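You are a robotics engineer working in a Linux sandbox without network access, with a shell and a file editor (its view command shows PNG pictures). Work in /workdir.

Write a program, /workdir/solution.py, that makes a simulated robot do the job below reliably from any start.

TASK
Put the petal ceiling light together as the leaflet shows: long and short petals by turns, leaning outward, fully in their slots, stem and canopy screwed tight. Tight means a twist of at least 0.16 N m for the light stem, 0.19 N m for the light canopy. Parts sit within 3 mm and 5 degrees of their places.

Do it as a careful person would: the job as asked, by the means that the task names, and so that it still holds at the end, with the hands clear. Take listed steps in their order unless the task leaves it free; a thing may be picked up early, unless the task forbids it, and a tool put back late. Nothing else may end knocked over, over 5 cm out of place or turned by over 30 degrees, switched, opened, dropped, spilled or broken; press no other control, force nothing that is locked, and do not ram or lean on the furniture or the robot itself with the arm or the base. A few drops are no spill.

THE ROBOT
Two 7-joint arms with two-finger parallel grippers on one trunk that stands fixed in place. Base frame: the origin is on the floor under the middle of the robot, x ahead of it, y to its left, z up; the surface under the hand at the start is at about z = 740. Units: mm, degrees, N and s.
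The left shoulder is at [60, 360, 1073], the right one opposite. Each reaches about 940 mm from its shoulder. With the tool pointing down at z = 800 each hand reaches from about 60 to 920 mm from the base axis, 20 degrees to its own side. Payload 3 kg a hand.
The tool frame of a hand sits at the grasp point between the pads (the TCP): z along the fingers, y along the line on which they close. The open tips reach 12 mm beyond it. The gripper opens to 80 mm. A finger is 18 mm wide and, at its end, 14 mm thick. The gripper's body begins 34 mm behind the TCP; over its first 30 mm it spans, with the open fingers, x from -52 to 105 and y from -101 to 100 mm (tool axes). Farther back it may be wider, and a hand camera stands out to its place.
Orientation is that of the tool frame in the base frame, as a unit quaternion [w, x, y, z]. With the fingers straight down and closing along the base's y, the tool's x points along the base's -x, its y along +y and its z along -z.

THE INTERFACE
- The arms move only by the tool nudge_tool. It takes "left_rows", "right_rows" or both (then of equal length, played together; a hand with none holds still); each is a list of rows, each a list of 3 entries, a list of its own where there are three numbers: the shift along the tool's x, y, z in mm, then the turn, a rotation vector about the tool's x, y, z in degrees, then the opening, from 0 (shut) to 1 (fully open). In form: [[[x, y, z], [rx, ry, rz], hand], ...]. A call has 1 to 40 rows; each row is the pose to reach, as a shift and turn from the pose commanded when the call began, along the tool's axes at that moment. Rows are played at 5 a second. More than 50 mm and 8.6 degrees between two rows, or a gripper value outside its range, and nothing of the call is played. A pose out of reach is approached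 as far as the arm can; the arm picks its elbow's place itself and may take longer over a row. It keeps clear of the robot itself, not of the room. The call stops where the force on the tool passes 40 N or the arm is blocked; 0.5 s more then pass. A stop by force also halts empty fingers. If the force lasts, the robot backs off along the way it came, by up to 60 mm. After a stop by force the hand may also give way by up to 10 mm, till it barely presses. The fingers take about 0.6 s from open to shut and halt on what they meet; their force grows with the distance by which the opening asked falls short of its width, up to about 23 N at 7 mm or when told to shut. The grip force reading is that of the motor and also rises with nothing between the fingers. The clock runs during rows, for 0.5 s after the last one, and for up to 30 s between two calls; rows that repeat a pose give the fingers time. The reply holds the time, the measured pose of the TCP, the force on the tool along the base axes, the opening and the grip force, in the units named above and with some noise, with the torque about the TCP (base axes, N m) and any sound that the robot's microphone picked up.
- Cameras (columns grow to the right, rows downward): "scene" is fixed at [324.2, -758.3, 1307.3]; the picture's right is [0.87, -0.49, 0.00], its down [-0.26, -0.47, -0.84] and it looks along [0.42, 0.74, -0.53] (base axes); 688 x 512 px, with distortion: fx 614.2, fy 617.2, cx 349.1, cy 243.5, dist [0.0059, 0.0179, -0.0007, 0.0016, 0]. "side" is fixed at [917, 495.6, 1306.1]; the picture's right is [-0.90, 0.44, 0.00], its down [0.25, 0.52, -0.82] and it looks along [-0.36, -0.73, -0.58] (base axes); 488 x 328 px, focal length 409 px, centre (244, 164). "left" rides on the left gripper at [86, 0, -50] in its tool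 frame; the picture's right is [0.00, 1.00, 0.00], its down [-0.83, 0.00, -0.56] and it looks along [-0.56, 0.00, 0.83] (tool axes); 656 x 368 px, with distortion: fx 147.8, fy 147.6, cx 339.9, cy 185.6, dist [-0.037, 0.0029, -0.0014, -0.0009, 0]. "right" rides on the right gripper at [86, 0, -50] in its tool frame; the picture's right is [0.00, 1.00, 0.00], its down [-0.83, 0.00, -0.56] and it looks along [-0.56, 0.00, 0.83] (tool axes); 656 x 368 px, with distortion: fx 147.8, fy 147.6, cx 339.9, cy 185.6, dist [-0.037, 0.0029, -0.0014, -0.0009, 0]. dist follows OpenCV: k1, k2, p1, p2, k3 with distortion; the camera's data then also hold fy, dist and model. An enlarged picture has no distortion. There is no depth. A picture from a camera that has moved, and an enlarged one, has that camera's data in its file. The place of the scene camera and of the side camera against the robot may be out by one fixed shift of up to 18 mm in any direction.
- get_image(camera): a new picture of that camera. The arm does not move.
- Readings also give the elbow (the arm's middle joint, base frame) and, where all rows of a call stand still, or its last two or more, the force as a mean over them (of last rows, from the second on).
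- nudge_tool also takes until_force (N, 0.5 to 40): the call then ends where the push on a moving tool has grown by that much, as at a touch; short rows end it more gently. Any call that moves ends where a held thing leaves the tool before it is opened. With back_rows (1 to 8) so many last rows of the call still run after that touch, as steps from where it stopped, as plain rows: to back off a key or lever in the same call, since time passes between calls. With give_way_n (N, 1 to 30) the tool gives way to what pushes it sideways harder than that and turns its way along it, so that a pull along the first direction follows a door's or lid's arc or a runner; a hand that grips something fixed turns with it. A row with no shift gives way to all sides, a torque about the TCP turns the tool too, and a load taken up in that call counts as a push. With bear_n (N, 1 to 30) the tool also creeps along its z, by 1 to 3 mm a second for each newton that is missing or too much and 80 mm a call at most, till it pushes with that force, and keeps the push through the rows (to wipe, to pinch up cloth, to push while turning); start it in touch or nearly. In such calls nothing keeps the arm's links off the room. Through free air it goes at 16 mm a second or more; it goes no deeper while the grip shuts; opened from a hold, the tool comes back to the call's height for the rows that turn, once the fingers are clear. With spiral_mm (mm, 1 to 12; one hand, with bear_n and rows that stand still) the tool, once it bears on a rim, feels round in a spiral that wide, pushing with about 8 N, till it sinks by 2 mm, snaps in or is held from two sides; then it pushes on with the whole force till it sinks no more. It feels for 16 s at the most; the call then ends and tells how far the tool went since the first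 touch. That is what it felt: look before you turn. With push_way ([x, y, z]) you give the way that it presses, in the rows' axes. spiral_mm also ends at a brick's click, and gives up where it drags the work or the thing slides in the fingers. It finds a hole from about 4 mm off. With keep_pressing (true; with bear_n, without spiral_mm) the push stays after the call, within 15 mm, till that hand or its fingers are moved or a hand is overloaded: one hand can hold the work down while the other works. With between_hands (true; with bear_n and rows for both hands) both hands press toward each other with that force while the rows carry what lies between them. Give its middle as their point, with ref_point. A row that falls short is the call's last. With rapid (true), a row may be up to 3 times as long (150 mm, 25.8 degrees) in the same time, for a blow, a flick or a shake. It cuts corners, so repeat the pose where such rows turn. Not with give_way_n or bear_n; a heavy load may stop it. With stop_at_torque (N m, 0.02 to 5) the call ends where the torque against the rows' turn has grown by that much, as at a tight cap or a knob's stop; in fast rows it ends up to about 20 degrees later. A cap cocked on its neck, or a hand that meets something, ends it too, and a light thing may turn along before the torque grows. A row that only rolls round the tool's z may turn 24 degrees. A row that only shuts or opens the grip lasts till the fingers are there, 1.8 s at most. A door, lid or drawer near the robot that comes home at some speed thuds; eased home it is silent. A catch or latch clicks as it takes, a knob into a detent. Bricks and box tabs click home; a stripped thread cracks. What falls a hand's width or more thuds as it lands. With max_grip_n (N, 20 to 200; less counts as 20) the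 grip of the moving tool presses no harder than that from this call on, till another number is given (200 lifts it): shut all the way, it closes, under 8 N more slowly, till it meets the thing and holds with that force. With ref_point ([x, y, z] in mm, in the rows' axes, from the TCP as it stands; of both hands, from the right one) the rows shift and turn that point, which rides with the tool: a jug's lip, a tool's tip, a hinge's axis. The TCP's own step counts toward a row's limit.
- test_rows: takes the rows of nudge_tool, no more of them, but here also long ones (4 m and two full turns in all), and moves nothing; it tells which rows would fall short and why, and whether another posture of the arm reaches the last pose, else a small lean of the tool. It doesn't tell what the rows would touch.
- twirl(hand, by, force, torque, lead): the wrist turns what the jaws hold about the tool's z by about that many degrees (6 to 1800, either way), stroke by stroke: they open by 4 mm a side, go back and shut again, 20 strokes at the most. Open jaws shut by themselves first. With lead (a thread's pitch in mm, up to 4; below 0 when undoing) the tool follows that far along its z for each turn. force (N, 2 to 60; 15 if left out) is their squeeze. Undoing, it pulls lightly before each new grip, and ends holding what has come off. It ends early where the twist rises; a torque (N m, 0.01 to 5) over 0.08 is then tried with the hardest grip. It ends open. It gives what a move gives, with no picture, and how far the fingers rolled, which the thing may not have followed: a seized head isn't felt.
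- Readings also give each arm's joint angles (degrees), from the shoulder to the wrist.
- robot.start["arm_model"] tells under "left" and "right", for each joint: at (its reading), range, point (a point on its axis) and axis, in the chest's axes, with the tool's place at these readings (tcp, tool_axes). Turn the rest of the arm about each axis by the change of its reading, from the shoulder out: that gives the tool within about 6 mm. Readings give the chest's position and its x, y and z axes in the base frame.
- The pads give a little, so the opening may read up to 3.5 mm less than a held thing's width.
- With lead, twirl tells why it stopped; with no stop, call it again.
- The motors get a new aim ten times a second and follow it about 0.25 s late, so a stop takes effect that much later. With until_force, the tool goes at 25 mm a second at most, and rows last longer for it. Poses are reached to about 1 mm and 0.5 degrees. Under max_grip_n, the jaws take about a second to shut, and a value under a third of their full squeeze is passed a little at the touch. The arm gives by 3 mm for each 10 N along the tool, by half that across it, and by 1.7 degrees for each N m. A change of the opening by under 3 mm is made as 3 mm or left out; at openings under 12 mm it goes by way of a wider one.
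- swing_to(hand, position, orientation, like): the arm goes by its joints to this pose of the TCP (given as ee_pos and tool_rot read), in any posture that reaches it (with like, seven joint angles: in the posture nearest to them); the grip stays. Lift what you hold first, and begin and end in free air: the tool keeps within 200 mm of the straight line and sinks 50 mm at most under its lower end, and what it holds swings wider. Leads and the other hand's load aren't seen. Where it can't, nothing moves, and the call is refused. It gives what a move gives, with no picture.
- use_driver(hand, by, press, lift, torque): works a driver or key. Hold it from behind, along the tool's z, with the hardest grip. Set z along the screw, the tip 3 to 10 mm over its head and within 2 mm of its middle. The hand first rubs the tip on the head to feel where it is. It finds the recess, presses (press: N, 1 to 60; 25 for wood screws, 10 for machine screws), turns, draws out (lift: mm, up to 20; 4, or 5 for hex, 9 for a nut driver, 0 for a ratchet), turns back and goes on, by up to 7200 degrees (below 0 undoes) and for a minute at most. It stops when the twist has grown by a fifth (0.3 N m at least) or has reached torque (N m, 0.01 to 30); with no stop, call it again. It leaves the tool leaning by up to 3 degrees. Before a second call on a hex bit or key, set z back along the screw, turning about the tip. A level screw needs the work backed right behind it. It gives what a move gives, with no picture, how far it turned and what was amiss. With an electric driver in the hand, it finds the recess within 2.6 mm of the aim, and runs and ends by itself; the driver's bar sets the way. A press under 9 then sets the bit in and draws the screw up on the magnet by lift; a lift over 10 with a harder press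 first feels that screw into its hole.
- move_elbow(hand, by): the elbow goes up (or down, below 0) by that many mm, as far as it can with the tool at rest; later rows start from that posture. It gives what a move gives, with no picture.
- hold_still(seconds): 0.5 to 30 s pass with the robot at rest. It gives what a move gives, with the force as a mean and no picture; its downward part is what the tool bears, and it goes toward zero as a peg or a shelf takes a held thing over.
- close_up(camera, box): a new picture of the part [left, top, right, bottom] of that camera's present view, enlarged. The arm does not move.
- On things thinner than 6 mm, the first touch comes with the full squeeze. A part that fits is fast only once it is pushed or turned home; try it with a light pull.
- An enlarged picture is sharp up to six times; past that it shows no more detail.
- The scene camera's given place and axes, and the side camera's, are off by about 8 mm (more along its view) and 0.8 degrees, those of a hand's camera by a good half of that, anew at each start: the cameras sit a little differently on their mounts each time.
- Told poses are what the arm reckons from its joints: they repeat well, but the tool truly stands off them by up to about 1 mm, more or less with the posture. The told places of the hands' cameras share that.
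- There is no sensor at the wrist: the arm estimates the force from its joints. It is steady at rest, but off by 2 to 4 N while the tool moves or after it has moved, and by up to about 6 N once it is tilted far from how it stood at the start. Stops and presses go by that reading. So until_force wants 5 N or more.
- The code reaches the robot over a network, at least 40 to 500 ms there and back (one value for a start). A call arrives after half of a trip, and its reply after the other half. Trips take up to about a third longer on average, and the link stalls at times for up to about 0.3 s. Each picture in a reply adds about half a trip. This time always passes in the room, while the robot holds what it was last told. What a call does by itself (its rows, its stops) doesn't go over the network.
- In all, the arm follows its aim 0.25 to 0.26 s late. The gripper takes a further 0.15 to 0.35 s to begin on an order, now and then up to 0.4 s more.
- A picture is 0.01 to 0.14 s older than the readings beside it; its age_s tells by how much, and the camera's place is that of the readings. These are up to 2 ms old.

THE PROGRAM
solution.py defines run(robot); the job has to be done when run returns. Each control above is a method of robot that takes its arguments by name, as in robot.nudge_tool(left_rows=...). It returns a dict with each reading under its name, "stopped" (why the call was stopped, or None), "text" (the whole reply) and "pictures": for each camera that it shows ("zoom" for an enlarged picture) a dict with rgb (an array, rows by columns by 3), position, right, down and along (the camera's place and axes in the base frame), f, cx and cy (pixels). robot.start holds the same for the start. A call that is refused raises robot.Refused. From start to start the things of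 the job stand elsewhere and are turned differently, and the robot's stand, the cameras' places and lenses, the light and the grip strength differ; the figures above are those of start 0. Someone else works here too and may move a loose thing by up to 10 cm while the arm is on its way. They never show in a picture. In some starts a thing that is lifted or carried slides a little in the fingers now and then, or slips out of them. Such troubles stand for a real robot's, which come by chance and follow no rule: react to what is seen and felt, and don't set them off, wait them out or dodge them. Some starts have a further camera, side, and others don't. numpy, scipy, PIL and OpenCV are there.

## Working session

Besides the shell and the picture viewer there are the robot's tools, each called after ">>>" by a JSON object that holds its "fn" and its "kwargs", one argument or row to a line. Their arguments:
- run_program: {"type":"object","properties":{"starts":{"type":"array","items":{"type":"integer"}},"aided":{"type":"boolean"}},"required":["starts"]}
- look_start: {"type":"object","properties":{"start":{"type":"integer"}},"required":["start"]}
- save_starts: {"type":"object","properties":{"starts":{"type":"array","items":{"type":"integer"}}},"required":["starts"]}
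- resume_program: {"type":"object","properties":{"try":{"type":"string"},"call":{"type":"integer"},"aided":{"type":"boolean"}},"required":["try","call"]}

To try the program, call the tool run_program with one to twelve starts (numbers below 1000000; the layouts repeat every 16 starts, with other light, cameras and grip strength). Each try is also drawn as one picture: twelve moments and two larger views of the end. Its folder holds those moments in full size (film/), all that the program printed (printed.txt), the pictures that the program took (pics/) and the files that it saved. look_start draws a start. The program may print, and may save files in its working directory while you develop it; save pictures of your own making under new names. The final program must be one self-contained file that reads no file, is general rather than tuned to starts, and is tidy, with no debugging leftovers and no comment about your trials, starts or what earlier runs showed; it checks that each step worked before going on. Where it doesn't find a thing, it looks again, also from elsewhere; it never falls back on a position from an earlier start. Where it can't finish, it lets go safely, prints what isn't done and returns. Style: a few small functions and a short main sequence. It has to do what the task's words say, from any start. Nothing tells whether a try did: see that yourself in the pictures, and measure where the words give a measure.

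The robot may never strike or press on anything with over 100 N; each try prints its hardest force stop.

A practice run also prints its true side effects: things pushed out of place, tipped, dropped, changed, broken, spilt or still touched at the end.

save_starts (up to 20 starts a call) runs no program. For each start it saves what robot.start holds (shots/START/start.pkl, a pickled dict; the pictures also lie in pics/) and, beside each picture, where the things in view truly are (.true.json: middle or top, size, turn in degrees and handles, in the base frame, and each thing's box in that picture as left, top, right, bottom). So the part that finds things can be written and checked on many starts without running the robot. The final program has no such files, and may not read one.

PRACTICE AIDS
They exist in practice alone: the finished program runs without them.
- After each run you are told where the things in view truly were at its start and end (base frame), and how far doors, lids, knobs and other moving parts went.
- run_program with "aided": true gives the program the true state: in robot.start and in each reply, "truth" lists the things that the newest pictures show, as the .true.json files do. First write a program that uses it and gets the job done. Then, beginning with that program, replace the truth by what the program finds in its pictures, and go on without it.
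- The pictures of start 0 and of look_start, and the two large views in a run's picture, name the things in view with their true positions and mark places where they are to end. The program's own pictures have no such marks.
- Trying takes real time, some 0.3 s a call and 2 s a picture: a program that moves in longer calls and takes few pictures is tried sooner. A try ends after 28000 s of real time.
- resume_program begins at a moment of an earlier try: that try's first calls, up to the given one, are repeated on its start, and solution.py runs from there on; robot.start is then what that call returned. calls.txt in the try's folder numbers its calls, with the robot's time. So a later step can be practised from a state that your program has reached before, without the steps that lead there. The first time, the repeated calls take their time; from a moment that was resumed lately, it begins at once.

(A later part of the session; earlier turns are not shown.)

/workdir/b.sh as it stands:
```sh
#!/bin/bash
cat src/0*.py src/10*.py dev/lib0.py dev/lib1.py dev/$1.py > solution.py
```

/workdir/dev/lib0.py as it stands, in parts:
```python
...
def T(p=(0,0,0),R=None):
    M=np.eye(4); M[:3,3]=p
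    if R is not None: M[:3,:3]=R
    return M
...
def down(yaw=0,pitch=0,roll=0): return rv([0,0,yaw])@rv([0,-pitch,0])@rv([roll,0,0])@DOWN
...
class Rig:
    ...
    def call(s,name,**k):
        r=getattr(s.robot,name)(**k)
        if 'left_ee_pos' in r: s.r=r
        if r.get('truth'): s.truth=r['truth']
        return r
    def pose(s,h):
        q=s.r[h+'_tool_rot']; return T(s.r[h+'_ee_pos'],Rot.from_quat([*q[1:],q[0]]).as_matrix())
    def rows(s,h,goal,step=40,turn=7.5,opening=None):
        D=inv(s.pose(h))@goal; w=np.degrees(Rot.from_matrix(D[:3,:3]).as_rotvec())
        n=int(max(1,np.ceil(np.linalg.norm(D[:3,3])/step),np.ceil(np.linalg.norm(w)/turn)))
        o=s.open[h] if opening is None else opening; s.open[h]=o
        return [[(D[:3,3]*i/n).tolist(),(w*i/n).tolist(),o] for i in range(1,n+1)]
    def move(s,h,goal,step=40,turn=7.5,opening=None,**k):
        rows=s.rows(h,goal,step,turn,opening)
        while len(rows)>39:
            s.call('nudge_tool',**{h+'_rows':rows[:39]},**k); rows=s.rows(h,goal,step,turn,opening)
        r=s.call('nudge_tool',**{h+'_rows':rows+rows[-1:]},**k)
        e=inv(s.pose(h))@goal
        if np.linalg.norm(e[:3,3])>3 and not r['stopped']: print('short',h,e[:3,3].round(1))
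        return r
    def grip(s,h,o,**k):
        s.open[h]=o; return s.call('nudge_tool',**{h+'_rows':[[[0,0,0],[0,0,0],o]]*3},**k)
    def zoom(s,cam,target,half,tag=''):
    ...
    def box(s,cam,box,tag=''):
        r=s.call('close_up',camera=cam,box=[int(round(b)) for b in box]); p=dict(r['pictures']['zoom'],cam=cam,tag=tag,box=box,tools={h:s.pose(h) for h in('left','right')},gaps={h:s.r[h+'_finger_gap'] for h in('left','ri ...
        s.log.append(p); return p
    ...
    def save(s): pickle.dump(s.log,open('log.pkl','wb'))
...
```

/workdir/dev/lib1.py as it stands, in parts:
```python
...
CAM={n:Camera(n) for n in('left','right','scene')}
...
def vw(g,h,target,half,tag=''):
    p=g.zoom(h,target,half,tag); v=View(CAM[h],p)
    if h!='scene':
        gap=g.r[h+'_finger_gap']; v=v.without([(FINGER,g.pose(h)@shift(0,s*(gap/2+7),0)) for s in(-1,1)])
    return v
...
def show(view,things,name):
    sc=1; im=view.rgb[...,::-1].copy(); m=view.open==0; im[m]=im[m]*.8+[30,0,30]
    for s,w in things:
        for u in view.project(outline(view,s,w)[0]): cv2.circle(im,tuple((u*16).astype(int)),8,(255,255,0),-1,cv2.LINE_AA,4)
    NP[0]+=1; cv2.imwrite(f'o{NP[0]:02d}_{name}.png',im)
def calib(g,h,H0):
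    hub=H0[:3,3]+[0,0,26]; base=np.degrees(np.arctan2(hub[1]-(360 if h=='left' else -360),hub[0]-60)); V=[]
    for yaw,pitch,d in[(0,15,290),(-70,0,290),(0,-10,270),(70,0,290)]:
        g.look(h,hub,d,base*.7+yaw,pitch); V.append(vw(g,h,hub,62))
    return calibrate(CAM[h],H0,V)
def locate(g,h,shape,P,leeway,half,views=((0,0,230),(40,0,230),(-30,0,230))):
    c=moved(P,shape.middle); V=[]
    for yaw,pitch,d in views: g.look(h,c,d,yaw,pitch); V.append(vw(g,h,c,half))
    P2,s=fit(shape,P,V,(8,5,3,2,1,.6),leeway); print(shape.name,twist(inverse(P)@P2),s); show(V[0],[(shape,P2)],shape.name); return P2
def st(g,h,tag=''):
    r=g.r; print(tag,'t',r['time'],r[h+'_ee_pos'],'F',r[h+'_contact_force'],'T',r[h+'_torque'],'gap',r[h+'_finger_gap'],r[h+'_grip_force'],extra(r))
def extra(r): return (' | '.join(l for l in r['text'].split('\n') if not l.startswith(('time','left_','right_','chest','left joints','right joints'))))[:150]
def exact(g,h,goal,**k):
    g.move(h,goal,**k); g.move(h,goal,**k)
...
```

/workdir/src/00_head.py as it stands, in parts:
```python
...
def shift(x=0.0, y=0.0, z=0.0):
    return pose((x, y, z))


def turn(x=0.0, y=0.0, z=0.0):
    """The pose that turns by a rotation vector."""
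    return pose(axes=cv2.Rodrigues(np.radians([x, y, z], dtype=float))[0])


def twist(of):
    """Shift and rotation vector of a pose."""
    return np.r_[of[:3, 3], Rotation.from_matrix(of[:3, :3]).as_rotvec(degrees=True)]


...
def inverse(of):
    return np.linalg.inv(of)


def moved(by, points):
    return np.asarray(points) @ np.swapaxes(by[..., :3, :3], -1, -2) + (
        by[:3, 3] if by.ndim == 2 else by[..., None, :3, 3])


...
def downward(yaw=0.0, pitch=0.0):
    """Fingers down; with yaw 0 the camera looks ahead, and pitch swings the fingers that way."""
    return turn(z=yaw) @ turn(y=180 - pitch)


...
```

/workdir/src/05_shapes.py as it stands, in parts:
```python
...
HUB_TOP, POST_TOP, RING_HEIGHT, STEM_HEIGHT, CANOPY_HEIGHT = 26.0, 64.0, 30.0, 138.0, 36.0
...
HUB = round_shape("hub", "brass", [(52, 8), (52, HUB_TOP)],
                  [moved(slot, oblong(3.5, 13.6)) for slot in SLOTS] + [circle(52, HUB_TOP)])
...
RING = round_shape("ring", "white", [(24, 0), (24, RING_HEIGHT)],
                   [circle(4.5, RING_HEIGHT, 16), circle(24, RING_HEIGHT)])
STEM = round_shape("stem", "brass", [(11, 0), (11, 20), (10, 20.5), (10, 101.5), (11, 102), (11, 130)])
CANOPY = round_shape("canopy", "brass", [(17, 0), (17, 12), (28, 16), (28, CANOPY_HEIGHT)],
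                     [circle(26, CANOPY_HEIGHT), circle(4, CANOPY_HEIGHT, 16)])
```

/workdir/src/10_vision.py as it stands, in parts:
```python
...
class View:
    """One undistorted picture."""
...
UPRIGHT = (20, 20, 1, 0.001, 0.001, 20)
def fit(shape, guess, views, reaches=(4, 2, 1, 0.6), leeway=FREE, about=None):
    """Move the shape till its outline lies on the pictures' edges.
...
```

View /workdir/v/a.png

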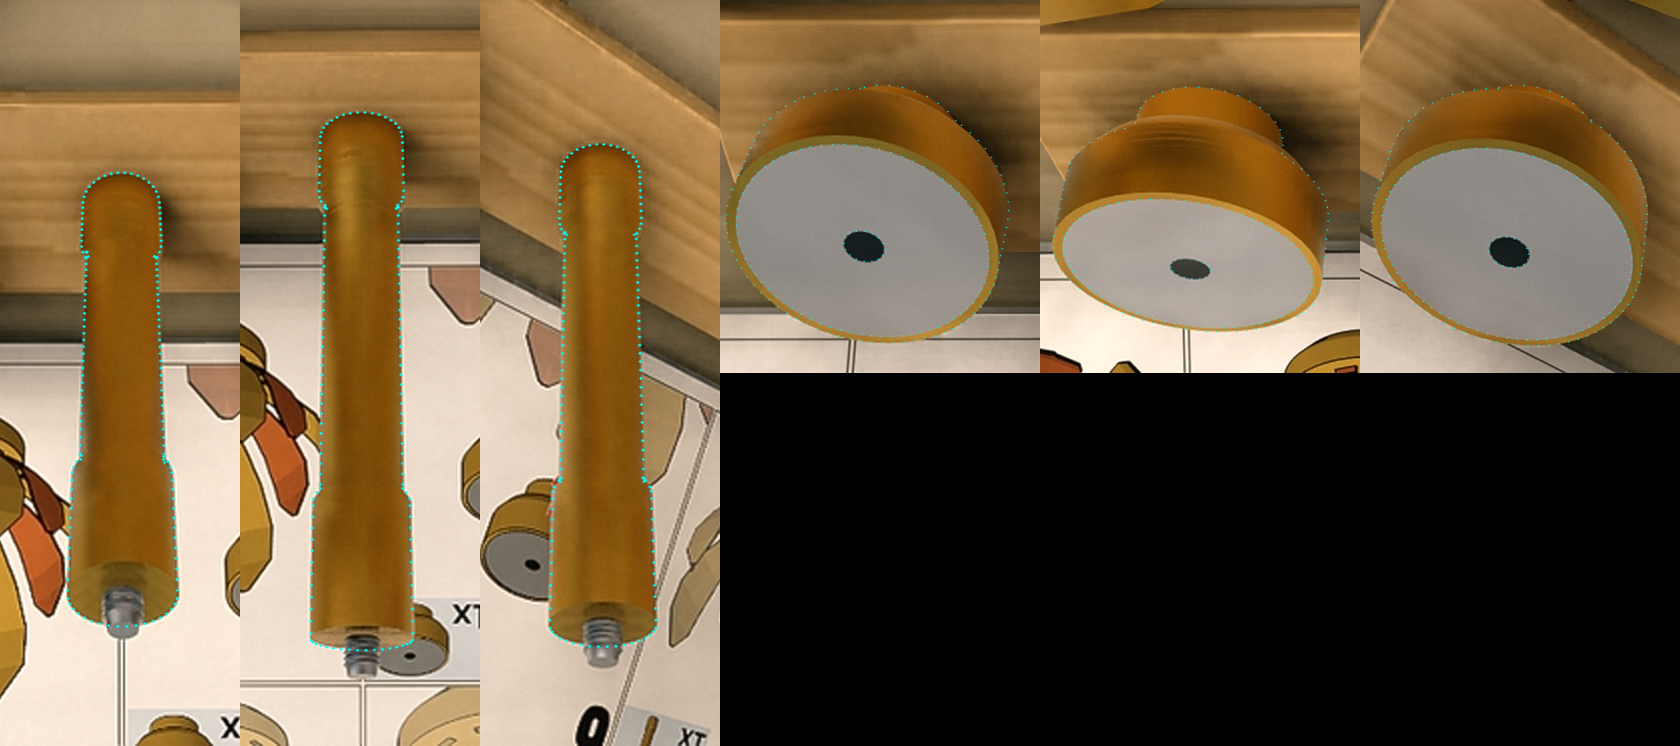

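```bash
cd /workdir; python3 - <<'E'
import re
s=open('src/05_shapes.py').read()
s=s.replace('[(11, 0), (11, 20), (10, 20.5), (10, 101.5), (11, 102), (11, 130)]','[(11, 0), (11, 18), (9.4, 20), (9.4, 98), (11, 100), (11, 130)]')
s=s.replace('[(17, 0), (17, 12), (28, 16), (28, CANOPY_HEIGHT)]','[(16, 0), (16, 15), (28, 20), (28, CANOPY_HEIGHT)]')
open('src/05_shapes.py','w').write(s)
E
cat > dev/e4.py <<'E'
def tt(g,h,H):
    p=g.zoom('scene',H[:3,3]+[0,0,100],140); show(View(CAM['scene'],p),[],'sc')
    print('   ',[(t['name'],t['centre'],t['yaw'],t['tilt']) for t in g.truth if any(w in t['name'] for w in('hub','stem','canopy','ring'))])
def run(robot):
    g=Rig(robot); h='right'
    try:
        g.move('left',T([400,450,1100],down()))
        H=calib(g,h,shift(644,-115,740)@turn(z=76)); print(twist(H),twist(CAM[h].offset))
        P=locate(g,h,RING,shift(482,-194,740),UPRIGHT,45,((0,0,200),(40,0,200)))
        G=shift(*P[:3,3]+[0,0,22])@downward(0)
        g.move(h,shift(z=60)@G); exact(g,h,G); g.grip(h,0)
        g.move(h,shift(z=90)@G); held=inverse(G)@P
        goal=lambda z: shift(*H[:3,3]+[0,0,z])@inverse(held)
        g.move(h,goal(90)); exact(g,h,goal(68))
        g.move(h,goal(26),step=5,until_force=8); g.grip(h,.8); g.move(h,goal(250))
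        for shape,P,gz,top in((STEM,shift(790,-180,748),118,64),(CANOPY,shift(790,-260,748),27,26+30+138)):
            g.move(h,T([600,-200,1050],down()),opening=1)
            P=locate(g,h,shape,P,UPRIGHT,95 if shape is STEM else 45,((0,0,290),(40,0,290),(-40,0,290)))
            G=shift(*P[:3,3]+[0,0,gz])@downward(90 if shape is CANOPY else 0)
            print(robot.test_rows(right_rows=g.rows(h,G,4000,360))['text'])
            g.move(h,shift(z=70)@G); exact(g,h,G); g.grip(h,0); st(g,h,'grip')
            held=inverse(G)@shift(*P[:3,3])
            g.move(h,shift(z=top+40)@G); st(g,h,'lifted')
            goal=lambda z: shift(*H[:3,3]+[0,0,z])@inverse(held)
            g.move(h,goal(top+30))
            v=vw(g,h,moved(g.pose(h)@held,shape.middle),95); P2,s=fit(shape,g.pose(h)@held,[v],leeway=(3,3,3,3,3,.001)); print('in hand',twist(inverse(g.pose(h)@held)@P2),s); show(v,[(shape,P2),(HUB,H)],'held')
            exact(g,h,goal(top+3)); st(g,h,'above')
            for z in(0,-2,-4,-6,-8,-10):
                g.move(h,goal(top+z),step=1,until_force=6); st(g,h,f'z{z}')
                if g.r['stopped']: break
            tt(g,h,H)
            for k in range(7):
                r=g.call('twirl',hand=h,by=360,force=15,torque=.25,lead=1.25); print(k,r['stopped'],'|',r['text'][-420:].replace('\n','; ') if k==0 else ''); st(g,h,'twirl'); print(r[h+'_joint angles'],extra(r)); tt(g,h,H)
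                if r['stopped']: break
            g.open[h]=1; g.grip(h,1); g.move(h,shift(z=80)@g.pose(h))
    finally: g.save()
E
sed -i 's/\[:150\]/[:400]/' dev/lib1.py; ./b.sh e4
```

```text
(no output)
```

>>> {"fn": "run_program", "kwargs": {
  "starts": [0],
  "aided": true
}}

```text
start 0: the program ran to its end; ended at 341 s after 86 calls; force stops 0; side effects: none; picture: runs/008_start0/film.png
truly, at the start (base frame, mm): ceiling light hub middle [644.0, -115.0, 772.0], turned 76.0 degrees; long brass petal middle [551.0, -275.0, 746.0], turned -162.0 degrees; long brass petal middle [579.0, -434.0, 813.0], turned -83.0 degrees; long brass petal middle [721.0, -270.0, 746.0], turned 125.0 degrees; long brass petal middle [702.0, -419.0, 813.0], turned -83.0 degrees; long brass petal middle [763.0, -412.0, 813.0], turned -83.0 degrees; short copper petal middle [798.0, 116.0, 751.0], turned 39.0 degrees; short copper petal middle [747.0, 22.0, 797.0], turned 90.0 degrees; short copper petal middle [702.0, 172.0, 746.0], turned -155.0 degrees; short copper petal middle [655.0, 120.0, 746.0], turned 151.0 degrees; short copper petal middle [503.0, -10.0, 746.0], turned -78.0 degrees; opal light ring middle [482.0, -194.0, 755.0], turned 76.0 degrees; light stem middle [790.0, -180.0, 817.0], turned 90.0 degrees; light canopy middle [790.0, -260.0, 766.0], turned 90.0 degrees; miniature lamp middle [635.0, 175.0, 757.0], turned -94.0 degrees; miniature yellow cushion middle [565.0, 275.0, 753.0], turned -91.0 degrees
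truly, at the end (base frame, mm): ceiling light hub middle [646.0, -108.0, 772.0], turned 21.0 degrees; long brass petal middle [538.0, -342.0, 746.0], turned 158.0 degrees; long brass petal middle [579.0, -434.0, 813.0], turned -83.0 degrees; long brass petal middle [720.0, -271.0, 746.0], turned 125.0 degrees; long brass petal middle [702.0, -419.0, 813.0], turned -83.0 degrees; long brass petal middle [763.0, -412.0, 813.0], turned -83.0 degrees; short copper petal middle [798.0, 116.0, 751.0], turned 39.0 degrees; short copper petal middle [747.0, 22.0, 797.0], turned 90.0 degrees; short copper petal middle [702.0, 172.0, 746.0], turned -155.0 degrees; short copper petal middle [655.0, 120.0, 746.0], turned 151.0 degrees; short copper petal middle [503.0, -10.0, 746.0], turned -78.0 degrees; opal light ring middle [645.0, -107.0, 781.0], turned 22.0 degrees; light stem middle [646.0, -108.0, 865.0], turned 26.0 degrees; light canopy middle [620.0, -347.0, 758.0], turned 144.0 degrees; copper petal block middle [685.0, 25.0, 751.0], turned 90.0 degrees; light parts board middle [790.0, -180.0, 749.0], turned -90.0 degrees
 rolled: 169.0 | strokes: 3 | stopped: the twist at the wrist rose to the torque asked for
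[10.7, 26.1, 13.6, 106.9, -9.0, 49.3, -24.5] fingers rolled: 169.0 | strokes: 3 | stopped: the twist at the wrist rose to the torque asked for
    [('ceiling light hub', [646.0, -108.0, 772.0], 21.0, 0), ('opal light ring', [645.0, -107.0, 781.0], 22.0, 0), ('light stem', [646.0, -108.0, 865.0], 26.0, 0), ('light canopy', [790.0, -260.0, 766.0], 90.0, 0)]
canopy [-1.44 -0.27 -0.42  0.   -0.   -0.95] 0.86513895
every row is in reach
grip t 299.3 [789.1, -260.0, 774.3] F [0.5, -0.3, 1.4] T [-0.07, -0.16, 0.14] gap 55.8 23.1 
lifted t 301.6 [788.9, -260.1, 1008.2] F [0.2, 0.8, -0.4] T [-0.1, -0.04, 0.12] gap 55.8 22.9 
in hand [-0.32 -1.5   0.76  0.31  0.31 -0.  ] 0.73883265
above t 307.1 [643.0, -115.2, 963.9] F [-0.9, 0.2, -0.2] T [-0.03, -0.2, 0.04] gap 55.8 23.0 
z0 t 309.0 [641.8, -115.3, 960.4] F [-0.3, 0.2, 0.1] T [-0.06, -0.12, 0.12] gap 55.8 22.8 
z-2 t 310.5 [642.7, -115.4, 960.4] F [-1.2, 0.2, 3.6] T [-0.05, -0.19, 0.05] gap 55.8 22.5 
z-4 t 312.2 [642.8, -115.4, 960.4] F [-0.9, 0.2, 1.5] T [-0.09, -0.2, 0.04] gap 55.8 23.2 stopped in row 4 (right hand): the force on the tool changed by as much as was asked; the commanded pose now lies on the row's line, as far along as the tool got
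    [('ceiling light hub', [646.0, -108.0, 772.0], 21.0, 0), ('opal light ring', [645.0, -107.0, 781.0], 22.0, 0), ('light stem', [646.0, -108.0, 865.0], 26.0, 0), ('light canopy', [643.0, -115.0, 952.0], 90.0, 1)]
0 the grip shut on nothing | force: [0.4, 0.5, 0.8]; right_mean force: [0.46, 0.48, 0.8]; right_torque: [0.02, -0.11, 0.02]; right_finger_gap: 0.0; right_grip_force: 18.0; right_joint angles: [-0.6, 23.3, 25.5, 106.8, -12.0, 52.6, -69.4]; right_elbow: [253.9, -326.0, 1333.9]; chest position: [-0.0, -0.2, 1073.1]; chest axes: [[1.0, 0.0, 0.0], [0.0, 1.0, 0.0], [0.0, 0.0, 1.0]]; heard: thud; fingers rolled: 170.0; strokes: 2; stopped: the grip shut on nothing
twirl t 336.6 [642.7, -115.4, 958.1] F [0.4, 0.5, 0.8] T [0.02, -0.11, 0.02] gap 0.0 18.0 heard: thud | fingers rolled: 170.0 | strokes: 2 | stopped: the grip shut on nothing
[-0.6, 23.3, 25.5, 106.8, -12.0, 52.6, -69.4] heard: thud | fingers rolled: 170.0 | strokes: 2 | stopped: the grip shut on nothing
    [('ceiling light hub', [646.0, -108.0, 772.0], 21.0, 0), ('opal light ring', [645.0, -107.0, 781.0], 22.0, 0), ('light stem', [646.0, -108.0, 865.0], 26.0, 0), ('light canopy', [620.0, -347.0, 758.0], 144.0, 0)]
```

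```bash
cd /workdir; head -50 runs/008_start0/printed.txt | cut -c1-420; cat runs/008_start0/calls.txt | sed -n 45,75p | cut -c1-150
```

```text
[ 642.47 -115.24  739.6     0.     -0.     76.13] [-1.43 -1.13  1.59  0.19 -0.05 -0.04]
ring [-1.22 -0.28 -1.06  0.   -0.   -1.89] 0.8878494
stem [-0.94 -0.07 -0.98  0.   -0.    7.94] 0.64801806
every row is in reach
grip t 62.7 [789.8, -179.6, 865.6] F [-0.1, 0.6, 1.0] T [0.0, -0.02, 0.11] gap 21.8 23.3 
lifted t 64.5 [788.1, -180.8, 967.8] F [0.7, 1.7, -1.1] T [-0.19, -0.07, -0.03] gap 21.8 23.2 
in hand [-0.54 -1.88 -0.99  0.03 -0.46  0.  ] 0.8064392
above t 69.9 [642.4, -115.4, 924.7] F [-1.3, -0.3, -1.7] T [0.02, -0.13, -0.02] gap 21.8 23.1 
z0 t 71.8 [642.8, -115.3, 921.3] F [0.4, 0.4, -1.0] T [-0.03, -0.25, 0.08] gap 21.8 23.0 
z-2 t 73.4 [643.0, -115.0, 921.2] F [1.0, -1.3, 1.6] T [0.14, -0.2, 0.15] gap 21.8 22.6 
z-4 t 75.4 [643.2, -115.1, 921.2] F [-1.2, -0.6, 0.9] T [0.14, -0.3, 0.1] gap 21.8 22.8 stopped in row 5 (right hand): the force on the tool changed by as much as was asked; the commanded pose now lies on the row's line, as far along as the tool got
    [('ceiling light hub', [644.0, -115.0, 772.0], 76.0, 0), ('opal light ring', [643.0, -115.0, 781.0], 77.0, 0), ('light stem', [644.0, -115.0, 872.0], 90.0, 0), ('light canopy', [790.0, -260.0, 766.0], 90.0, 0)]
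0 None | rot: [0.003, 0.005, 1.0, -0.001]; right_contact_force: [0.3, 1.7, 0.6]; right_mean force: [0.3, 1.81, 0.58]; right_torque: [-0.02, -0.1, -0.06]; right_finger_gap: 34.6; right_grip_force: 0.0; right_joint angles: [12.7, 24.9, 10.9, 108.2, -6.5, 47.2, 27.6]; right_elbow: [258.2, -299.0, 1326.0]; chest position: [-0.0, -0.2, 1073.1]; chest axes: [[1.0, 0.0, 0.0], [0.0, 1.0, 0.0], [0.0, 0.0, 1.0]]; fingers rolle
twirl t 103.3 [643.8, -115.2, 919.7] F [0.3, 1.7, 0.6] T [-0.02, -0.1, -0.06] gap 34.6 0.0 fingers rolled: 360.0 | strokes: 3
[12.7, 24.9, 10.9, 108.2, -6.5, 47.2, 27.6] fingers rolled: 360.0 | strokes: 3
    [('ceiling light hub', [644.0, -115.0, 772.0], 76.0, 0), ('opal light ring', [643.0, -115.0, 781.0], 77.0, 0), ('light stem', [644.0, -115.0, 871.0], 90.0, 0), ('light canopy', [790.0, -260.0, 766.0], 90.0, 0)]
1 None | 
twirl t 131.9 [643.9, -115.2, 919.3] F [-1.5, -1.0, -0.5] T [0.2, -0.35, -0.07] gap 34.6 0.1 fingers rolled: 360.0 | strokes: 3
[15.2, 24.8, 8.2, 108.2, -5.2, 47.1, 27.2] fingers rolled: 360.0 | strokes: 3
    [('ceiling light hub', [644.0, -115.0, 772.0], 76.0, 0), ('opal light ring', [643.0, -115.0, 781.0], 77.0, 0), ('light stem', [644.0, -115.0, 870.0], 90.0, 0), ('light canopy', [790.0, -260.0, 766.0], 90.0, 0)]
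2 None | 
twirl t 160.4 [644.0, -115.2, 918.1] F [-0.7, 1.1, -0.2] T [-0.18, -0.2, 0.08] gap 34.6 0.0 fingers rolled: 360.0 | strokes: 3
[16.9, 24.8, 6.4, 108.2, -4.8, 47.0, 27.6] fingers rolled: 360.0 | strokes: 3
    [('ceiling light hub', [644.0, -115.0, 772.0], 76.0, 0), ('opal light ring', [643.0, -115.0, 781.0], 77.0, 0), ('light stem', [644.0, -115.0, 869.0], 89.0, 0), ('light canopy', [790.0, -260.0, 766.0], 90.0, 0)]
3 None | 
twirl t 188.9 [644.0, -114.8, 917.4] F [-0.1, 0.9, -0.2] T [-0.15, -0.09, 0.04] gap 35.0 0.1 fingers rolled: 360.0 | strokes: 3
[17.9, 25.0, 5.4, 108.0, -4.5, 47.3, 27.9] fingers rolled: 360.0 | strokes: 3
    [('ceiling light hub', [644.0, -115.0, 772.0], 76.0, 0), ('opal light ring', [643.0, -115.0, 781.0], 77.0, 0), ('light stem', [644.0, -115.0, 867.0], 88.0, 0), ('light canopy', [790.0, -260.0, 766.0], 90.0, 0)]
4 None | 
twirl t 217.5 [642.6, -115.0, 915.7] F [0.5, 1.3, -1.1] T [-0.14, -0.1, 0.05] gap 35.0 0.0 fingers rolled: 360.0 | strokes: 3
[18.6, 24.9, 4.8, 108.3, -4.6, 46.9, 28.2] fingers rolled: 360.0 | strokes: 3
    [('ceiling light hub', [644.0, -115.0, 772.0], 76.0, 0), ('opal light ring', [643.0, -115.0, 781.0], 77.0, 0), ('light stem', [644.0, -115.0, 866.0], 86.0, 0), ('light canopy', [790.0, -260.0, 766.0], 90.0, 0)]
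5 None | 
twirl t 245.9 [644.0, -115.2, 914.2] F [-0.2, -0.2, 0.4] T [0.09, -0.15, 0.08] gap 35.0 0.0 fingers rolled: 360.0 | strokes: 3
[18.8, 25.3, 4.6, 107.8, -4.5, 47.3, 27.7] fingers rolled: 360.0 | strokes: 3
    [('ceiling light hub', [644.0, -115.0, 772.0], 76.0, 0), ('opal light ring', [643.0, -115.0, 781.0], 77.0, 0), ('light stem', [644.0, -115.0, 865.0], 85.0, 0), ('light canopy', [790.0, -260.0, 766.0], 90.0, 0)]
6 the twist at the wrist rose to the torque asked for | 
twirl t 273.4 [642.3, -112.5, 915.6] F [-0.3, -1.4, 1.2] T [0.06, -0.05, 0.23] gap 34.6 0.0 fingers rolled: 169.0 | strokes: 3 | stopped: the twist at the wrist rose to the torque asked for
[10.7, 26.1, 13.6, 106.9, -9.0, 49.3, -24.5] fingers rolled: 169.0 | strokes: 3 | stopped: the twist at the wrist rose to the torque asked for
    [('ceiling light hub', [646.0, -108.0, 772.0], 21.0, 0), ('opal light ring', [645.0, -107.0, 781.0], 22.0, 0), ('light stem', [646.0, -108.0, 865.0], 26.0, 0), ('light canopy', [790.0, -260.0, 766.0], 90.0, 0)]
canopy [-1.44 -0.27 -0.42  0.   -0.   -0.95] 0.86513895
every row is in reach
grip t 299.3 [789.1, -260.0, 774.3] F [0.5, -0.3, 1.4] T [-0.07, -0.16, 0.14] gap 55.8 23.1 
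lifted t 301.6 [788.9, -260.1, 1008.2] F [0.2, 0.8, -0.4] T [-0.1, -0.04, 0.12] gap 55.8 22.9 
in hand [-0.32 -1.5   0.76  0.31  0.31 -0.  ] 0.73883265
above t 307.1 [643.0, -115.2, 963.9] F [-0.9, 0.2, -0.2] T [-0.03, -0.2, 0.04] gap 55.8 23.0 
z0 t 309.0 [641.8, -115.3, 960.4] F [-0.3, 0.2, 0.1] T [-0.06, -0.12, 0.12] gap 55.8 22.8 
z-2 t 310.5 [642.7, -115.4, 960.4] F [-1.2, 0.2, 3.6] T [-0.05, -0.19, 0.05] gap 55.8 22.5 
z-4 t 312.2 [642.8, -115.4, 960.4] F [-0.9, 0.2, 1.5] T [-0.09, -0.2, 0.04] gap 55.8 23.2 stopped in row 4 (right hand): the force on the tool changed by as much as was asked; the commanded pose now lies on the row's line, as far along as the tool got
    [('ceiling light hub', [646.0, -108.0, 772.0], 21.0, 0), ('opal light ring', [645.0, -107.0, 781.0], 22.0, 0), ('light stem', [646.0, -108.0, 865.0], 26.0, 0), ('light canopy', [643.0, -115.0, 952.0], 90.0, 1)]
45 75.8 s close_up
46 103.3 s twirl
47 103.7 s close_up
48 131.9 s twirl
49 132.2 s close_up
50 160.4 s twirl
51 160.8 s close_up
52 188.9 s twirl
53 189.4 s close_up
54 217.5 s twirl
55 217.8 s close_up
56 245.9 s twirl
57 246.3 s close_up
58 273.4 s twirl
59 273.8 s close_up
60 276.3 s nudge_tool
61 277.8 s nudge_tool
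62 280.5 s nudge_tool
63 282.4 s nudge_tool
64 282.7 s close_up
65 285.1 s nudge_tool
66 285.4 s close_up
67 288.9 s nudge_tool
68 289.3 s close_up
69 290.0 s test_rows
70 294.7 s nudge_tool
71 296.2 s nudge_tool
72 297.4 s nudge_tool
73 299.3 s nudge_tool
74 301.6 s nudge_tool
75 303.9 s nudge_tool
```

```bash
cd /workdir; cat > dev/e5.py <<'E'
def tt(g):
    g.box('scene',[220,150,480,350])
    return [(t['centre'],t['yaw']) for w in('hub','stem','canopy') for t in g.truth if w in t['name']]
def sh(g,h,tag):
    r=g.r; print(tag,r[h+'_ee_pos'],'F',r[h+'_contact_force'],'T',r[h+'_torque'],'j7',r[h+'_joint angles'][6],'gap',r[h+'_finger_gap'],tt(g),extra(r)[:170])
def run(robot):
    g=Rig(robot); h='right'
    g.grip(h,0); sh(g,h,'grip')
    g.call('nudge_tool',right_rows=[[[0,0,0],[0,0,0],0]]*8,bear_n=15,keep_pressing=True); sh(g,h,'press')
    for k in range(22):
        g.call('nudge_tool',right_rows=[[[0,0,0],[0,0,a],0] for a in(2,4,6,6,6)],bear_n=15,keep_pressing=True); sh(g,h,f'a{6*k+6}')
E
./b.sh e5
```

```text
(no output)
```

>>> {"fn": "resume_program", "kwargs": {
  "try": "008_start0",
  "call": 56,
  "aided": true
}}

```text
start 0: the program ran to its end; ended at 305 s after 48 calls; force stops 0; side effects: light stem is still touched; picture: runs/009_start0/film.png
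truly, at the start (base frame, mm): ceiling light hub middle [644.0, -115.0, 772.0], turned 76.0 degrees; long brass petal middle [551.0, -275.0, 746.0], turned -162.0 degrees; long brass petal middle [579.0, -434.0, 813.0], turned -83.0 degrees; long brass petal middle [721.0, -270.0, 746.0], turned 125.0 degrees; long brass petal middle [702.0, -419.0, 813.0], turned -83.0 degrees; long brass petal middle [763.0, -412.0, 813.0], turned -83.0 degrees; short copper petal middle [798.0, 116.0, 751.0], turned 39.0 degrees; short copper petal middle [747.0, 22.0, 797.0], turned 90.0 degrees; short copper petal middle [702.0, 172.0, 746.0], turned -155.0 degrees; short copper petal middle [655.0, 120.0, 746.0], turned 151.0 degrees; short copper petal middle [503.0, -10.0, 746.0], turned -78.0 degrees; opal light ring middle [482.0, -194.0, 755.0], turned 76.0 degrees; light stem middle [790.0, -180.0, 817.0], turned 90.0 degrees; light canopy middle [790.0, -260.0, 766.0], turned 90.0 degrees; miniature lamp middle [635.0, 175.0, 757.0], turned -94.0 degrees; miniature yellow cushion middle [565.0, 275.0, 753.0], turned -91.0 degrees
truly, at the end (base frame, mm): ceiling light hub middle [648.0, -116.0, 772.0], turned 58.0 degrees; long brass petal middle [551.0, -275.0, 746.0], turned -162.0 degrees; long brass petal middle [579.0, -434.0, 813.0], turned -83.0 degrees; long brass petal middle [721.0, -270.0, 746.0], turned 125.0 degrees; long brass petal middle [702.0, -419.0, 813.0], turned -83.0 degrees; long brass petal middle [763.0, -412.0, 813.0], turned -83.0 degrees; short copper petal middle [798.0, 116.0, 751.0], turned 39.0 degrees; short copper petal middle [747.0, 22.0, 797.0], turned 90.0 degrees; short copper petal middle [702.0, 172.0, 746.0], turned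 -155.0 degrees; short copper petal middle [655.0, 120.0, 746.0], turned 151.0 degrees; short copper petal middle [503.0, -10.0, 746.0], turned -78.0 degrees; opal light ring middle [647.0, -115.0, 781.0], turned 59.0 degrees; light stem middle [648.0, -115.0, 865.0], turned 60.0 degrees; light canopy middle [790.0, -260.0, 766.0], turned 90.0 degrees; copper petal block middle [685.0, 25.0, 751.0], turned 90.0 degrees; light parts board middle [790.0, -180.0, 749.0], turned -90.0 degrees
[644.0, -115.0, 772.0], 75.0), ([644.0, -115.0, 865.0], 79.0), ([790.0, -260.0, 766.0], 90.0)] 
a60 [645.1, -117.5, 907.2] F [-3.2, -5.2, 14.0] T [0.15, -0.06, 0.25] j7 83.8 gap 21.8 [([643.0, -115.0, 772.0], 75.0), ([644.0, -115.0, 865.0], 79.0), ([790.0, -260.0, 766.0], 90.0)] 
a66 [644.6, -117.2, 906.3] F [-5.4, -4.8, 14.7] T [0.07, -0.04, 0.11] j7 89.0 gap 21.4 [([643.0, -115.0, 772.0], 75.0), ([644.0, -115.0, 865.0], 79.0), ([790.0, -260.0, 766.0], 90.0)] 
a72 [644.0, -116.0, 905.8] F [-5.4, -3.2, 14.4] T [-0.01, 0.01, 0.34] j7 94.6 gap 21.4 [([643.0, -113.0, 772.0], 73.0), ([643.0, -113.0, 865.0], 76.0), ([790.0, -260.0, 766.0], 90.0)] 
a78 [643.7, -115.9, 904.7] F [-5.3, -3.3, 14.6] T [0.16, 0.04, 0.29] j7 100.7 gap 21.8 [([643.0, -113.0, 772.0], 73.0), ([643.0, -113.0, 865.0], 76.0), ([790.0, -260.0, 766.0], 90.0)] 
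a84 [643.4, -115.6, 903.6] F [-6.6, -2.4, 14.0] T [0.23, 0.05, 0.2] j7 106.3 gap 21.8 [([643.0, -113.0, 772.0], 73.0), ([643.0, -113.0, 865.0], 76.0), ([790.0, -260.0, 766.0], 90.0)] 
a90 [643.0, -115.3, 902.6] F [-5.5, -2.6, 14.6] T [0.04, 0.12, 0.24] j7 111.6 gap 21.4 [([643.0, -113.0, 772.0], 73.0), ([643.0, -113.0, 865.0], 76.0), ([790.0, -260.0, 766.0], 90.0)] 
a96 [642.9, -114.7, 902.1] F [-4.4, 0.3, 15.5] T [0.07, 0.18, 0.32] j7 117.2 gap 21.4 [([643.0, -113.0, 772.0], 72.0), ([643.0, -113.0, 865.0], 75.0), ([790.0, -260.0, 766.0], 90.0)] 
a102 [643.7, -113.9, 901.4] F [-6.1, 1.9, 14.0] T [-0.16, 0.12, 0.13] j7 119.7 gap 21.8 [([644.0, -112.0, 772.0], 71.0), ([644.0, -112.0, 865.0], 73.0), ([790.0, -260.0, 766.0], 90.0)] 
a108 [643.5, -113.4, 900.7] F [-6.1, 3.0, 15.5] T [0.02, -0.06, 0.33] j7 119.7 gap 21.8 [([644.0, -111.0, 772.0], 69.0), ([644.0, -111.0, 865.0], 72.0), ([790.0, -260.0, 766.0], 90.0)] 
a114 [643.3, -113.6, 899.8] F [-6.0, 3.4, 15.2] T [0.07, -0.05, 0.18] j7 119.8 gap 21.4 [([644.0, -111.0, 772.0], 69.0), ([644.0, -111.0, 865.0], 72.0), ([790.0, -260.0, 766.0], 90.0)] 
a120 [644.1, -113.4, 899.8] F [-2.3, 5.2, 13.8] T [0.22, 0.17, 0.27] j7 119.6 gap 21.4 [([645.0, -111.0, 772.0], 68.0), ([645.0, -111.0, 865.0], 70.0), ([790.0, -260.0, 766.0], 90.0)] 
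a126 [646.5, -115.1, 899.9] F [5.0, 2.8, 14.4] T [0.03, 0.36, 0.19] j7 119.8 gap 21.4 [([648.0, -113.0, 772.0], 62.0), ([648.0, -113.0, 865.0], 64.0), ([790.0, -260.0, 766.0], 90.0)] 
a132 [646.4, -117.3, 899.8] F [2.1, 0.3, 14.1] T [0.26, 0.05, 0.23] j7 119.4 gap 21.4 [([648.0, -116.0, 772.0], 58.0), ([648.0, -115.0, 865.0], 60.0), ([790.0, -260.0, 766.0], 90.0)]
```

```bash
cd /workdir; head -13 runs/009_start0/printed.txt | sed 's/, (\[790.*//' | cut -c1-220
```

```text
grip [644.1, -115.0, 914.4] F [-0.3, -0.3, 0.5] T [0.22, -0.17, 0.08] j7 27.5 gap 21.8 [([644.0, -115.0, 772.0], 76.0), ([644.0, -115.0, 865.0], 85.0)
press [644.2, -115.0, 914.3] F [-5.1, -2.0, 14.8] T [0.27, -0.11, 0.14] j7 27.3 gap 21.8 [([644.0, -115.0, 772.0], 76.0), ([644.0, -115.0, 865.0], 85.0)
a6 [645.2, -115.3, 913.8] F [-2.9, -0.9, 14.5] T [0.14, -0.1, 0.11] j7 33.0 gap 21.8 [([644.0, -115.0, 772.0], 76.0), ([644.0, -115.0, 865.0], 85.0)
a12 [645.9, -115.5, 913.3] F [-1.1, -1.5, 15.1] T [0.03, -0.1, 0.07] j7 38.7 gap 21.4 [([644.0, -115.0, 772.0], 76.0), ([644.0, -115.0, 865.0], 85.0)
a18 [646.2, -115.8, 912.5] F [-1.3, -2.1, 15.3] T [0.03, -0.19, 0.13] j7 44.1 gap 21.4 [([644.0, -115.0, 772.0], 76.0), ([644.0, -115.0, 865.0], 83.0)
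a24 [646.1, -116.2, 911.9] F [0.2, -0.3, 13.4] T [-0.17, -0.18, 0.29] j7 49.5 gap 21.8 [([644.0, -115.0, 772.0], 76.0), ([644.0, -115.0, 865.0], 81.0)
a30 [646.3, -116.5, 911.1] F [1.0, 0.6, 14.1] T [-0.06, -0.1, 0.12] j7 55.2 gap 21.8 [([644.0, -115.0, 772.0], 76.0), ([644.0, -115.0, 865.0], 81.0)
a36 [646.2, -116.9, 910.0] F [0.7, -2.1, 14.6] T [-0.06, -0.13, 0.11] j7 61.1 gap 21.8 [([644.0, -115.0, 772.0], 76.0), ([644.0, -115.0, 865.0], 80.0)
a42 [646.2, -117.2, 909.3] F [1.4, -3.0, 14.0] T [-0.05, -0.16, 0.21] j7 66.5 gap 21.4 [([644.0, -115.0, 772.0], 76.0), ([644.0, -115.0, 865.0], 80.0)
a48 [646.0, -117.5, 908.7] F [-1.1, -2.1, 15.5] T [-0.03, -0.21, 0.39] j7 72.2 gap 21.8 [([644.0, -115.0, 772.0], 75.0), ([644.0, -115.0, 865.0], 80.0)
a54 [645.6, -117.5, 907.9] F [-3.9, -4.9, 15.4] T [-0.06, -0.23, 0.31] j7 78.1 gap 21.8 [([644.0, -115.0, 772.0], 75.0), ([644.0, -115.0, 865.0], 79.0)
a60 [645.1, -117.5, 907.2] F [-3.2, -5.2, 14.0] T [0.15, -0.06, 0.25] j7 83.8 gap 21.8 [([643.0, -115.0, 772.0], 75.0), ([644.0, -115.0, 865.0], 79.0)
a66 [644.6, -117.2, 906.3] F [-5.4, -4.8, 14.7] T [0.07, -0.04, 0.11] j7 89.0 gap 21.4 [([643.0, -115.0, 772.0], 75.0), ([644.0, -115.0, 865.0], 79.0)
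```

```bash
cd /workdir; cat > dev/e6.py <<'E'
def tt(g):
    g.box('scene',[220,150,480,350])
    return [(t['centre'],t['yaw']) for w in('hub','stem','canopy') for t in g.truth if w in t['name']]
def sh(g,h,tag,n=10):
    e=extra(g.r)[:170]; Q=[];F=[]
    for i in range(n): r=g.call('hold_still',seconds=.5); Q.append(r[h+'_torque']); F.append(r[h+'_contact_force'])
    print(tag,r[h+'_ee_pos'],'F',np.mean(F,0),'T',np.mean(Q,0),'sd %.2f'%np.std(Q,0)[2],'j7',r[h+'_joint angles'][6],r[h+'_finger_gap'],[(c[0],c[1],c[2],y) for c,y in tt(g)],e)
def roll(g,h,a,o,n=8,**k): g.call('nudge_tool',**{h+'_rows':[[[0,0,0],[0,0,a*min(i,n)/n],o] for i in range(1,n+3)]},**k)
def run(robot):
    g=Rig(robot); h='right'; c=g.pose(h)[:2,3]
    exact(g,h,T([*c,901],down(60)),opening=.45); roll(g,h,20,.45); sh(g,h,'free')
    g.grip(h,0); sh(g,h,'grip')
    g.call('nudge_tool',right_rows=[[[0,0,0],[0,0,0],0]]*8,bear_n=22,keep_pressing=True); sh(g,h,'press')
    for k in range(3): roll(g,h,20,0,bear_n=22,keep_pressing=True); sh(g,h,f'a{k}')
    g.grip(h,.45); g.move(h,T([*c,1010],down(60)),opening=1); sh(g,h,'up',1)
    hub=np.array(tt(g)[1][0])+[-1.3,-.2,0]
    G=T([789,-260,774.5],down(90)); g.move(h,T([789,-260,1010],down(90))); g.move(h,shift(z=40)@G); exact(g,h,G); g.grip(h,0); g.move(h,T([789,-260,1010],down(90)))
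    g.move(h,T([*hub[:2],1010],down(90))); exact(g,h,T([*hub[:2],964],down(90))); g.move(h,T([*hub[:2],955],down(90)),step=1,until_force=6); sh(g,h,'on stud',1)
    r=g.call('twirl',hand=h,by=1800,force=15,lead=1.25); sh(g,h,'tw',1)
    if not r['stopped']: r=g.call('twirl',hand=h,by=1800,force=15,lead=1.25); sh(g,h,'tw',1)
    g.open[h]=1; g.grip(h,1); c=g.pose(h)[:3,3]; exact(g,h,T(c,down(110))); roll(g,h,20,1); sh(g,h,'free')
    g.grip(h,0); sh(g,h,'grip')
    for f in(8,15,22):
        for k in range(2): roll(g,h,10,0,bear_n=f,keep_pressing=True); sh(g,h,f'f{f}')
E
./b.sh e6
```

```text
(no output)
```

>>> {"fn": "resume_program", "kwargs": {
  "try": "008_start0",
  "call": 56,
  "aided": true
}}

```text
start 0: the program ran to its end; ended at 643 s after 196 calls; force stops 0; side effects: light canopy is still touched; picture: runs/010_start0/film.png
truly, at the start (base frame, mm): ceiling light hub middle [644.0, -115.0, 772.0], turned 76.0 degrees; long brass petal middle [551.0, -275.0, 746.0], turned -162.0 degrees; long brass petal middle [579.0, -434.0, 813.0], turned -83.0 degrees; long brass petal middle [721.0, -270.0, 746.0], turned 125.0 degrees; long brass petal middle [702.0, -419.0, 813.0], turned -83.0 degrees; long brass petal middle [763.0, -412.0, 813.0], turned -83.0 degrees; short copper petal middle [798.0, 116.0, 751.0], turned 39.0 degrees; short copper petal middle [747.0, 22.0, 797.0], turned 90.0 degrees; short copper petal middle [702.0, 172.0, 746.0], turned -155.0 degrees; short copper petal middle [655.0, 120.0, 746.0], turned 151.0 degrees; short copper petal middle [503.0, -10.0, 746.0], turned -78.0 degrees; opal light ring middle [482.0, -194.0, 755.0], turned 76.0 degrees; light stem middle [790.0, -180.0, 817.0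], turned 90.0 degrees; light canopy middle [790.0, -260.0, 766.0], turned 90.0 degrees; miniature lamp middle [635.0, 175.0, 757.0], turned -94.0 degrees; miniature yellow cushion middle [565.0, 275.0, 753.0], turned -91.0 degrees
truly, at the end (base frame, mm): ceiling light hub middle [644.0, -114.0, 772.0], turned 25.0 degrees; long brass petal middle [551.0, -275.0, 746.0], turned -162.0 degrees; long brass petal middle [579.0, -434.0, 813.0], turned -83.0 degrees; long brass petal middle [721.0, -270.0, 746.0], turned 125.0 degrees; long brass petal middle [702.0, -419.0, 813.0], turned -83.0 degrees; long brass petal middle [763.0, -412.0, 813.0], turned -83.0 degrees; short copper petal middle [798.0, 116.0, 751.0], turned 39.0 degrees; short copper petal middle [747.0, 22.0, 797.0], turned 90.0 degrees; short copper petal middle [702.0, 172.0, 746.0], turned -155.0 degrees; short copper petal middle [655.0, 120.0, 746.0], turned 151.0 degrees; short copper petal middle [503.0, -10.0, 746.0], turned -78.0 degrees; opal light ring middle [644.0, -114.0, 781.0], turned 25.0 degrees; light stem middle [644.0, -114.0, 865.0], turned 17.0 degrees; light canopy middle [644.0, -114.0, 944.0], turned 32.0 degrees; copper petal block middle [685.0, 25.0, 751.0], turned 90.0 degrees; light parts board middle [790.0, -180.0, 749.0], turned -90.0 degrees
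-114.0, 772.0, 75.0), (644.0, -114.0, 865.0, 75.0), (790.0, -260.0, 766.0, 90.0)] 
on stud [643.6, -114.2, 958.6] F [3.6 1.1 1.4] T [ 0.03 -0.12  0.14] sd 0.00 j7 -61.2 55.8 [(644.0, -114.0, 772.0, 75.0), (644.0, -114.0, 865.0, 75.0), (644.0, -115.0, 949.0, 90.0)] stopped in row 8 (right hand): the force on the tool changed by as much as was asked; the commanded pose now lies on the row's line, as far along as the tool got
tw [644.0, -114.2, 954.6] F [-0.4  0.7  1. ] T [ 0.07 -0.23  0.06] sd 0.00 j7 101.6 71.0 [(644.0, -115.0, 772.0, 75.0), (644.0, -115.0, 865.0, 75.0), (644.0, -115.0, 945.0, 100.0)] fingers rolled: 1070.0 | strokes: 7
tw [643.0, -115.9, 953.4] F [-0.4  0.1 -0.3] T [ 0.04 -0.12  0.02] sd 0.00 j7 -119.6 70.3 [(643.0, -115.0, 772.0, 30.0), (643.0, -115.0, 865.0, 28.0), (643.0, -115.0, 944.0, 45.0)] fingers rolled: 428.0 | strokes: 6 | stopped: it turns too hard, or the strokes slip, at about 0.43 N m
free [642.9, -116.3, 953.7] F [0.14 1.41 0.46] T [-0.04 -0.09  0.07] sd 0.00 j7 -61.3 79.9 [(643.0, -115.0, 772.0, 30.0), (643.0, -115.0, 865.0, 28.0), (643.0, -115.0, 944.0, 45.0)] 
grip [642.5, -116.3, 953.6] F [0.19 1.25 0.52] T [-0.   -0.04  0.02] sd 0.00 j7 -61.3 55.8 [(643.0, -115.0, 772.0, 30.0), (643.0, -115.0, 865.0, 28.0), (643.0, -115.0, 944.0, 45.0)] 
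f8 [642.8, -115.8, 953.3] F [-2.27  0.37  8.51] T [ 0.09 -0.02  0.16] sd 0.06 j7 -51.8 55.4 [(643.0, -115.0, 772.0, 28.0), (643.0, -115.0, 865.0, 24.0), (643.0, -115.0, 944.0, 40.0)] 
f8 [643.7, -115.1, 952.9] F [-1.8   1.32  7.84] T [ 0.13 -0.09  0.14] sd 0.04 j7 -42.5 54.8 [(644.0, -114.0, 772.0, 26.0), (644.0, -114.0, 865.0, 22.0), (644.0, -114.0, 944.0, 37.0)] 
f15 [643.7, -114.7, 950.2] F [-1.39  1.84 14.86] T [ 0.15 -0.09  0.14] sd 0.07 j7 -33.0 55.4 [(644.0, -114.0, 772.0, 26.0), (644.0, -114.0, 865.0, 19.0), (644.0, -114.0, 944.0, 34.0)] 
f15 [643.7, -114.8, 947.3] F [-0.86  2.16 15.07] T [ 0.1  -0.08  0.09] sd 0.05 j7 -23.1 55.4 [(644.0, -114.0, 772.0, 26.0), (644.0, -114.0, 865.0, 18.0), (644.0, -114.0, 944.0, 34.0)] 
f22 [644.2, -114.4, 941.2] F [-1.67  0.74 20.83] T [0.15 0.04 0.32] sd 0.07 j7 -13.5 55.1 [(644.0, -114.0, 772.0, 25.0), (644.0, -114.0, 865.0, 17.0), (644.0, -114.0, 944.0, 32.0)] 
f22 [643.1, -115.8, 928.6] F [0.69 0.76 0.06] T [ 0.08 -0.23  0.02] sd 0.01 j7 -11.1 32.3 [(644.0, -114.0, 772.0, 25.0), (644.0, -114.0, 865.0, 17.0), (644.0, -114.0, 944.0, 32.0)] stopped in row 4 (right hand): the held thing left the tool; the commanded pose is now the measured one
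```

```bash
cd /workdir; cat runs/010_start0/printed.txt | sed 's/\.0,/,/g; s/\.0)/)/g' | cut -c1-300 | head -12
```

```text
free [644.3, -114.5, 900.9] F [0.29 0.53 0.22] T [-0.04 -0.08  0.02] sd 0.01 j7 -12.3 35.0 [(644, -115, 772, 76), (644, -115, 865, 85), (790, -260, 766, 90)] 
grip [644.4, -114.6, 900.9] F [0.43 0.13 0.16] T [-0.04 -0.09  0.03] sd 0.01 j7 -12.3 21.8 [(644, -115, 772, 76), (644, -115, 865, 85), (790, -260, 766, 90)] 
press [644.7, -114.5, 900.4] F [-4.48 -2.53 21.52] T [-0.01 -0.05 -0.01] sd 0.01 j7 -12.3 21.8 [(644, -115, 772, 76), (644, -115, 865, 85), (790, -260, 766, 90)] 
a0 [646.4, -114, 899.6] F [-5.64 -2.47 21.98] T [ 0.08 -0.31  0.25] sd 0.02 j7 6.3 21.4 [(644, -115, 772, 76), (644, -115, 865, 78), (790, -260, 766, 90)] 
a1 [646.8, -114.6, 899.7] F [-3.76 -2.99 23.06] T [-0.15 -0.29  0.01] sd 0.04 j7 24.9 21.4 [(644, -115, 772, 75), (644, -115, 865, 76), (790, -260, 766, 90)] 
a2 [646.5, -115.3, 899.8] F [-0.12 -4.37 21.23] T [ 0.02 -0.17  0.07] sd 0.04 j7 43.5 21.4 [(644, -114, 772, 75), (644, -114, 865, 75), (790, -260, 766, 90)] 
short right [  0.2  -2.  -11.8]
up [642.3, -113.9, 997.9] F [ 0.4  0.7 -1.6] T [-0.15 -0.16  0.19] sd 0.00 j7 -33.8 79.9 [(644, -114, 772, 75), (644, -114, 865, 75), (790, -260, 766, 90)] 
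on stud [643.6, -114.2, 958.6] F [3.6 1.1 1.4] T [ 0.03 -0.12  0.14] sd 0.00 j7 -61.2 55.8 [(644, -114, 772, 75), (644, -114, 865, 75), (644, -115, 949, 90)] stopped in row 8 (right hand): the force on the tool changed by as much as was asked; the commanded pose now lies on the row's line, as far al
tw [644, -114.2, 954.6] F [-0.4  0.7  1. ] T [ 0.07 -0.23  0.06] sd 0.00 j7 101.6 71.0 [(644, -115, 772, 75), (644, -115, 865, 75), (644, -115, 945, 100)] fingers rolled: 1070.0 | strokes: 7
tw [643, -115.9, 953.4] F [-0.4  0.1 -0.3] T [ 0.04 -0.12  0.02] sd 0.00 j7 -119.6 70.3 [(643, -115, 772, 30), (643, -115, 865, 28), (643, -115, 944, 45)] fingers rolled: 428.0 | strokes: 6 | stopped: it turns too hard, or the strokes slip, at about 0.43 N m
free [642.9, -116.3, 953.7] F [0.14 1.41 0.46] T [-0.04 -0.09  0.07] sd 0.00 j7 -61.3 79.9 [(643, -115, 772, 30), (643, -115, 865, 28), (643, -115, 944, 45)] 
```

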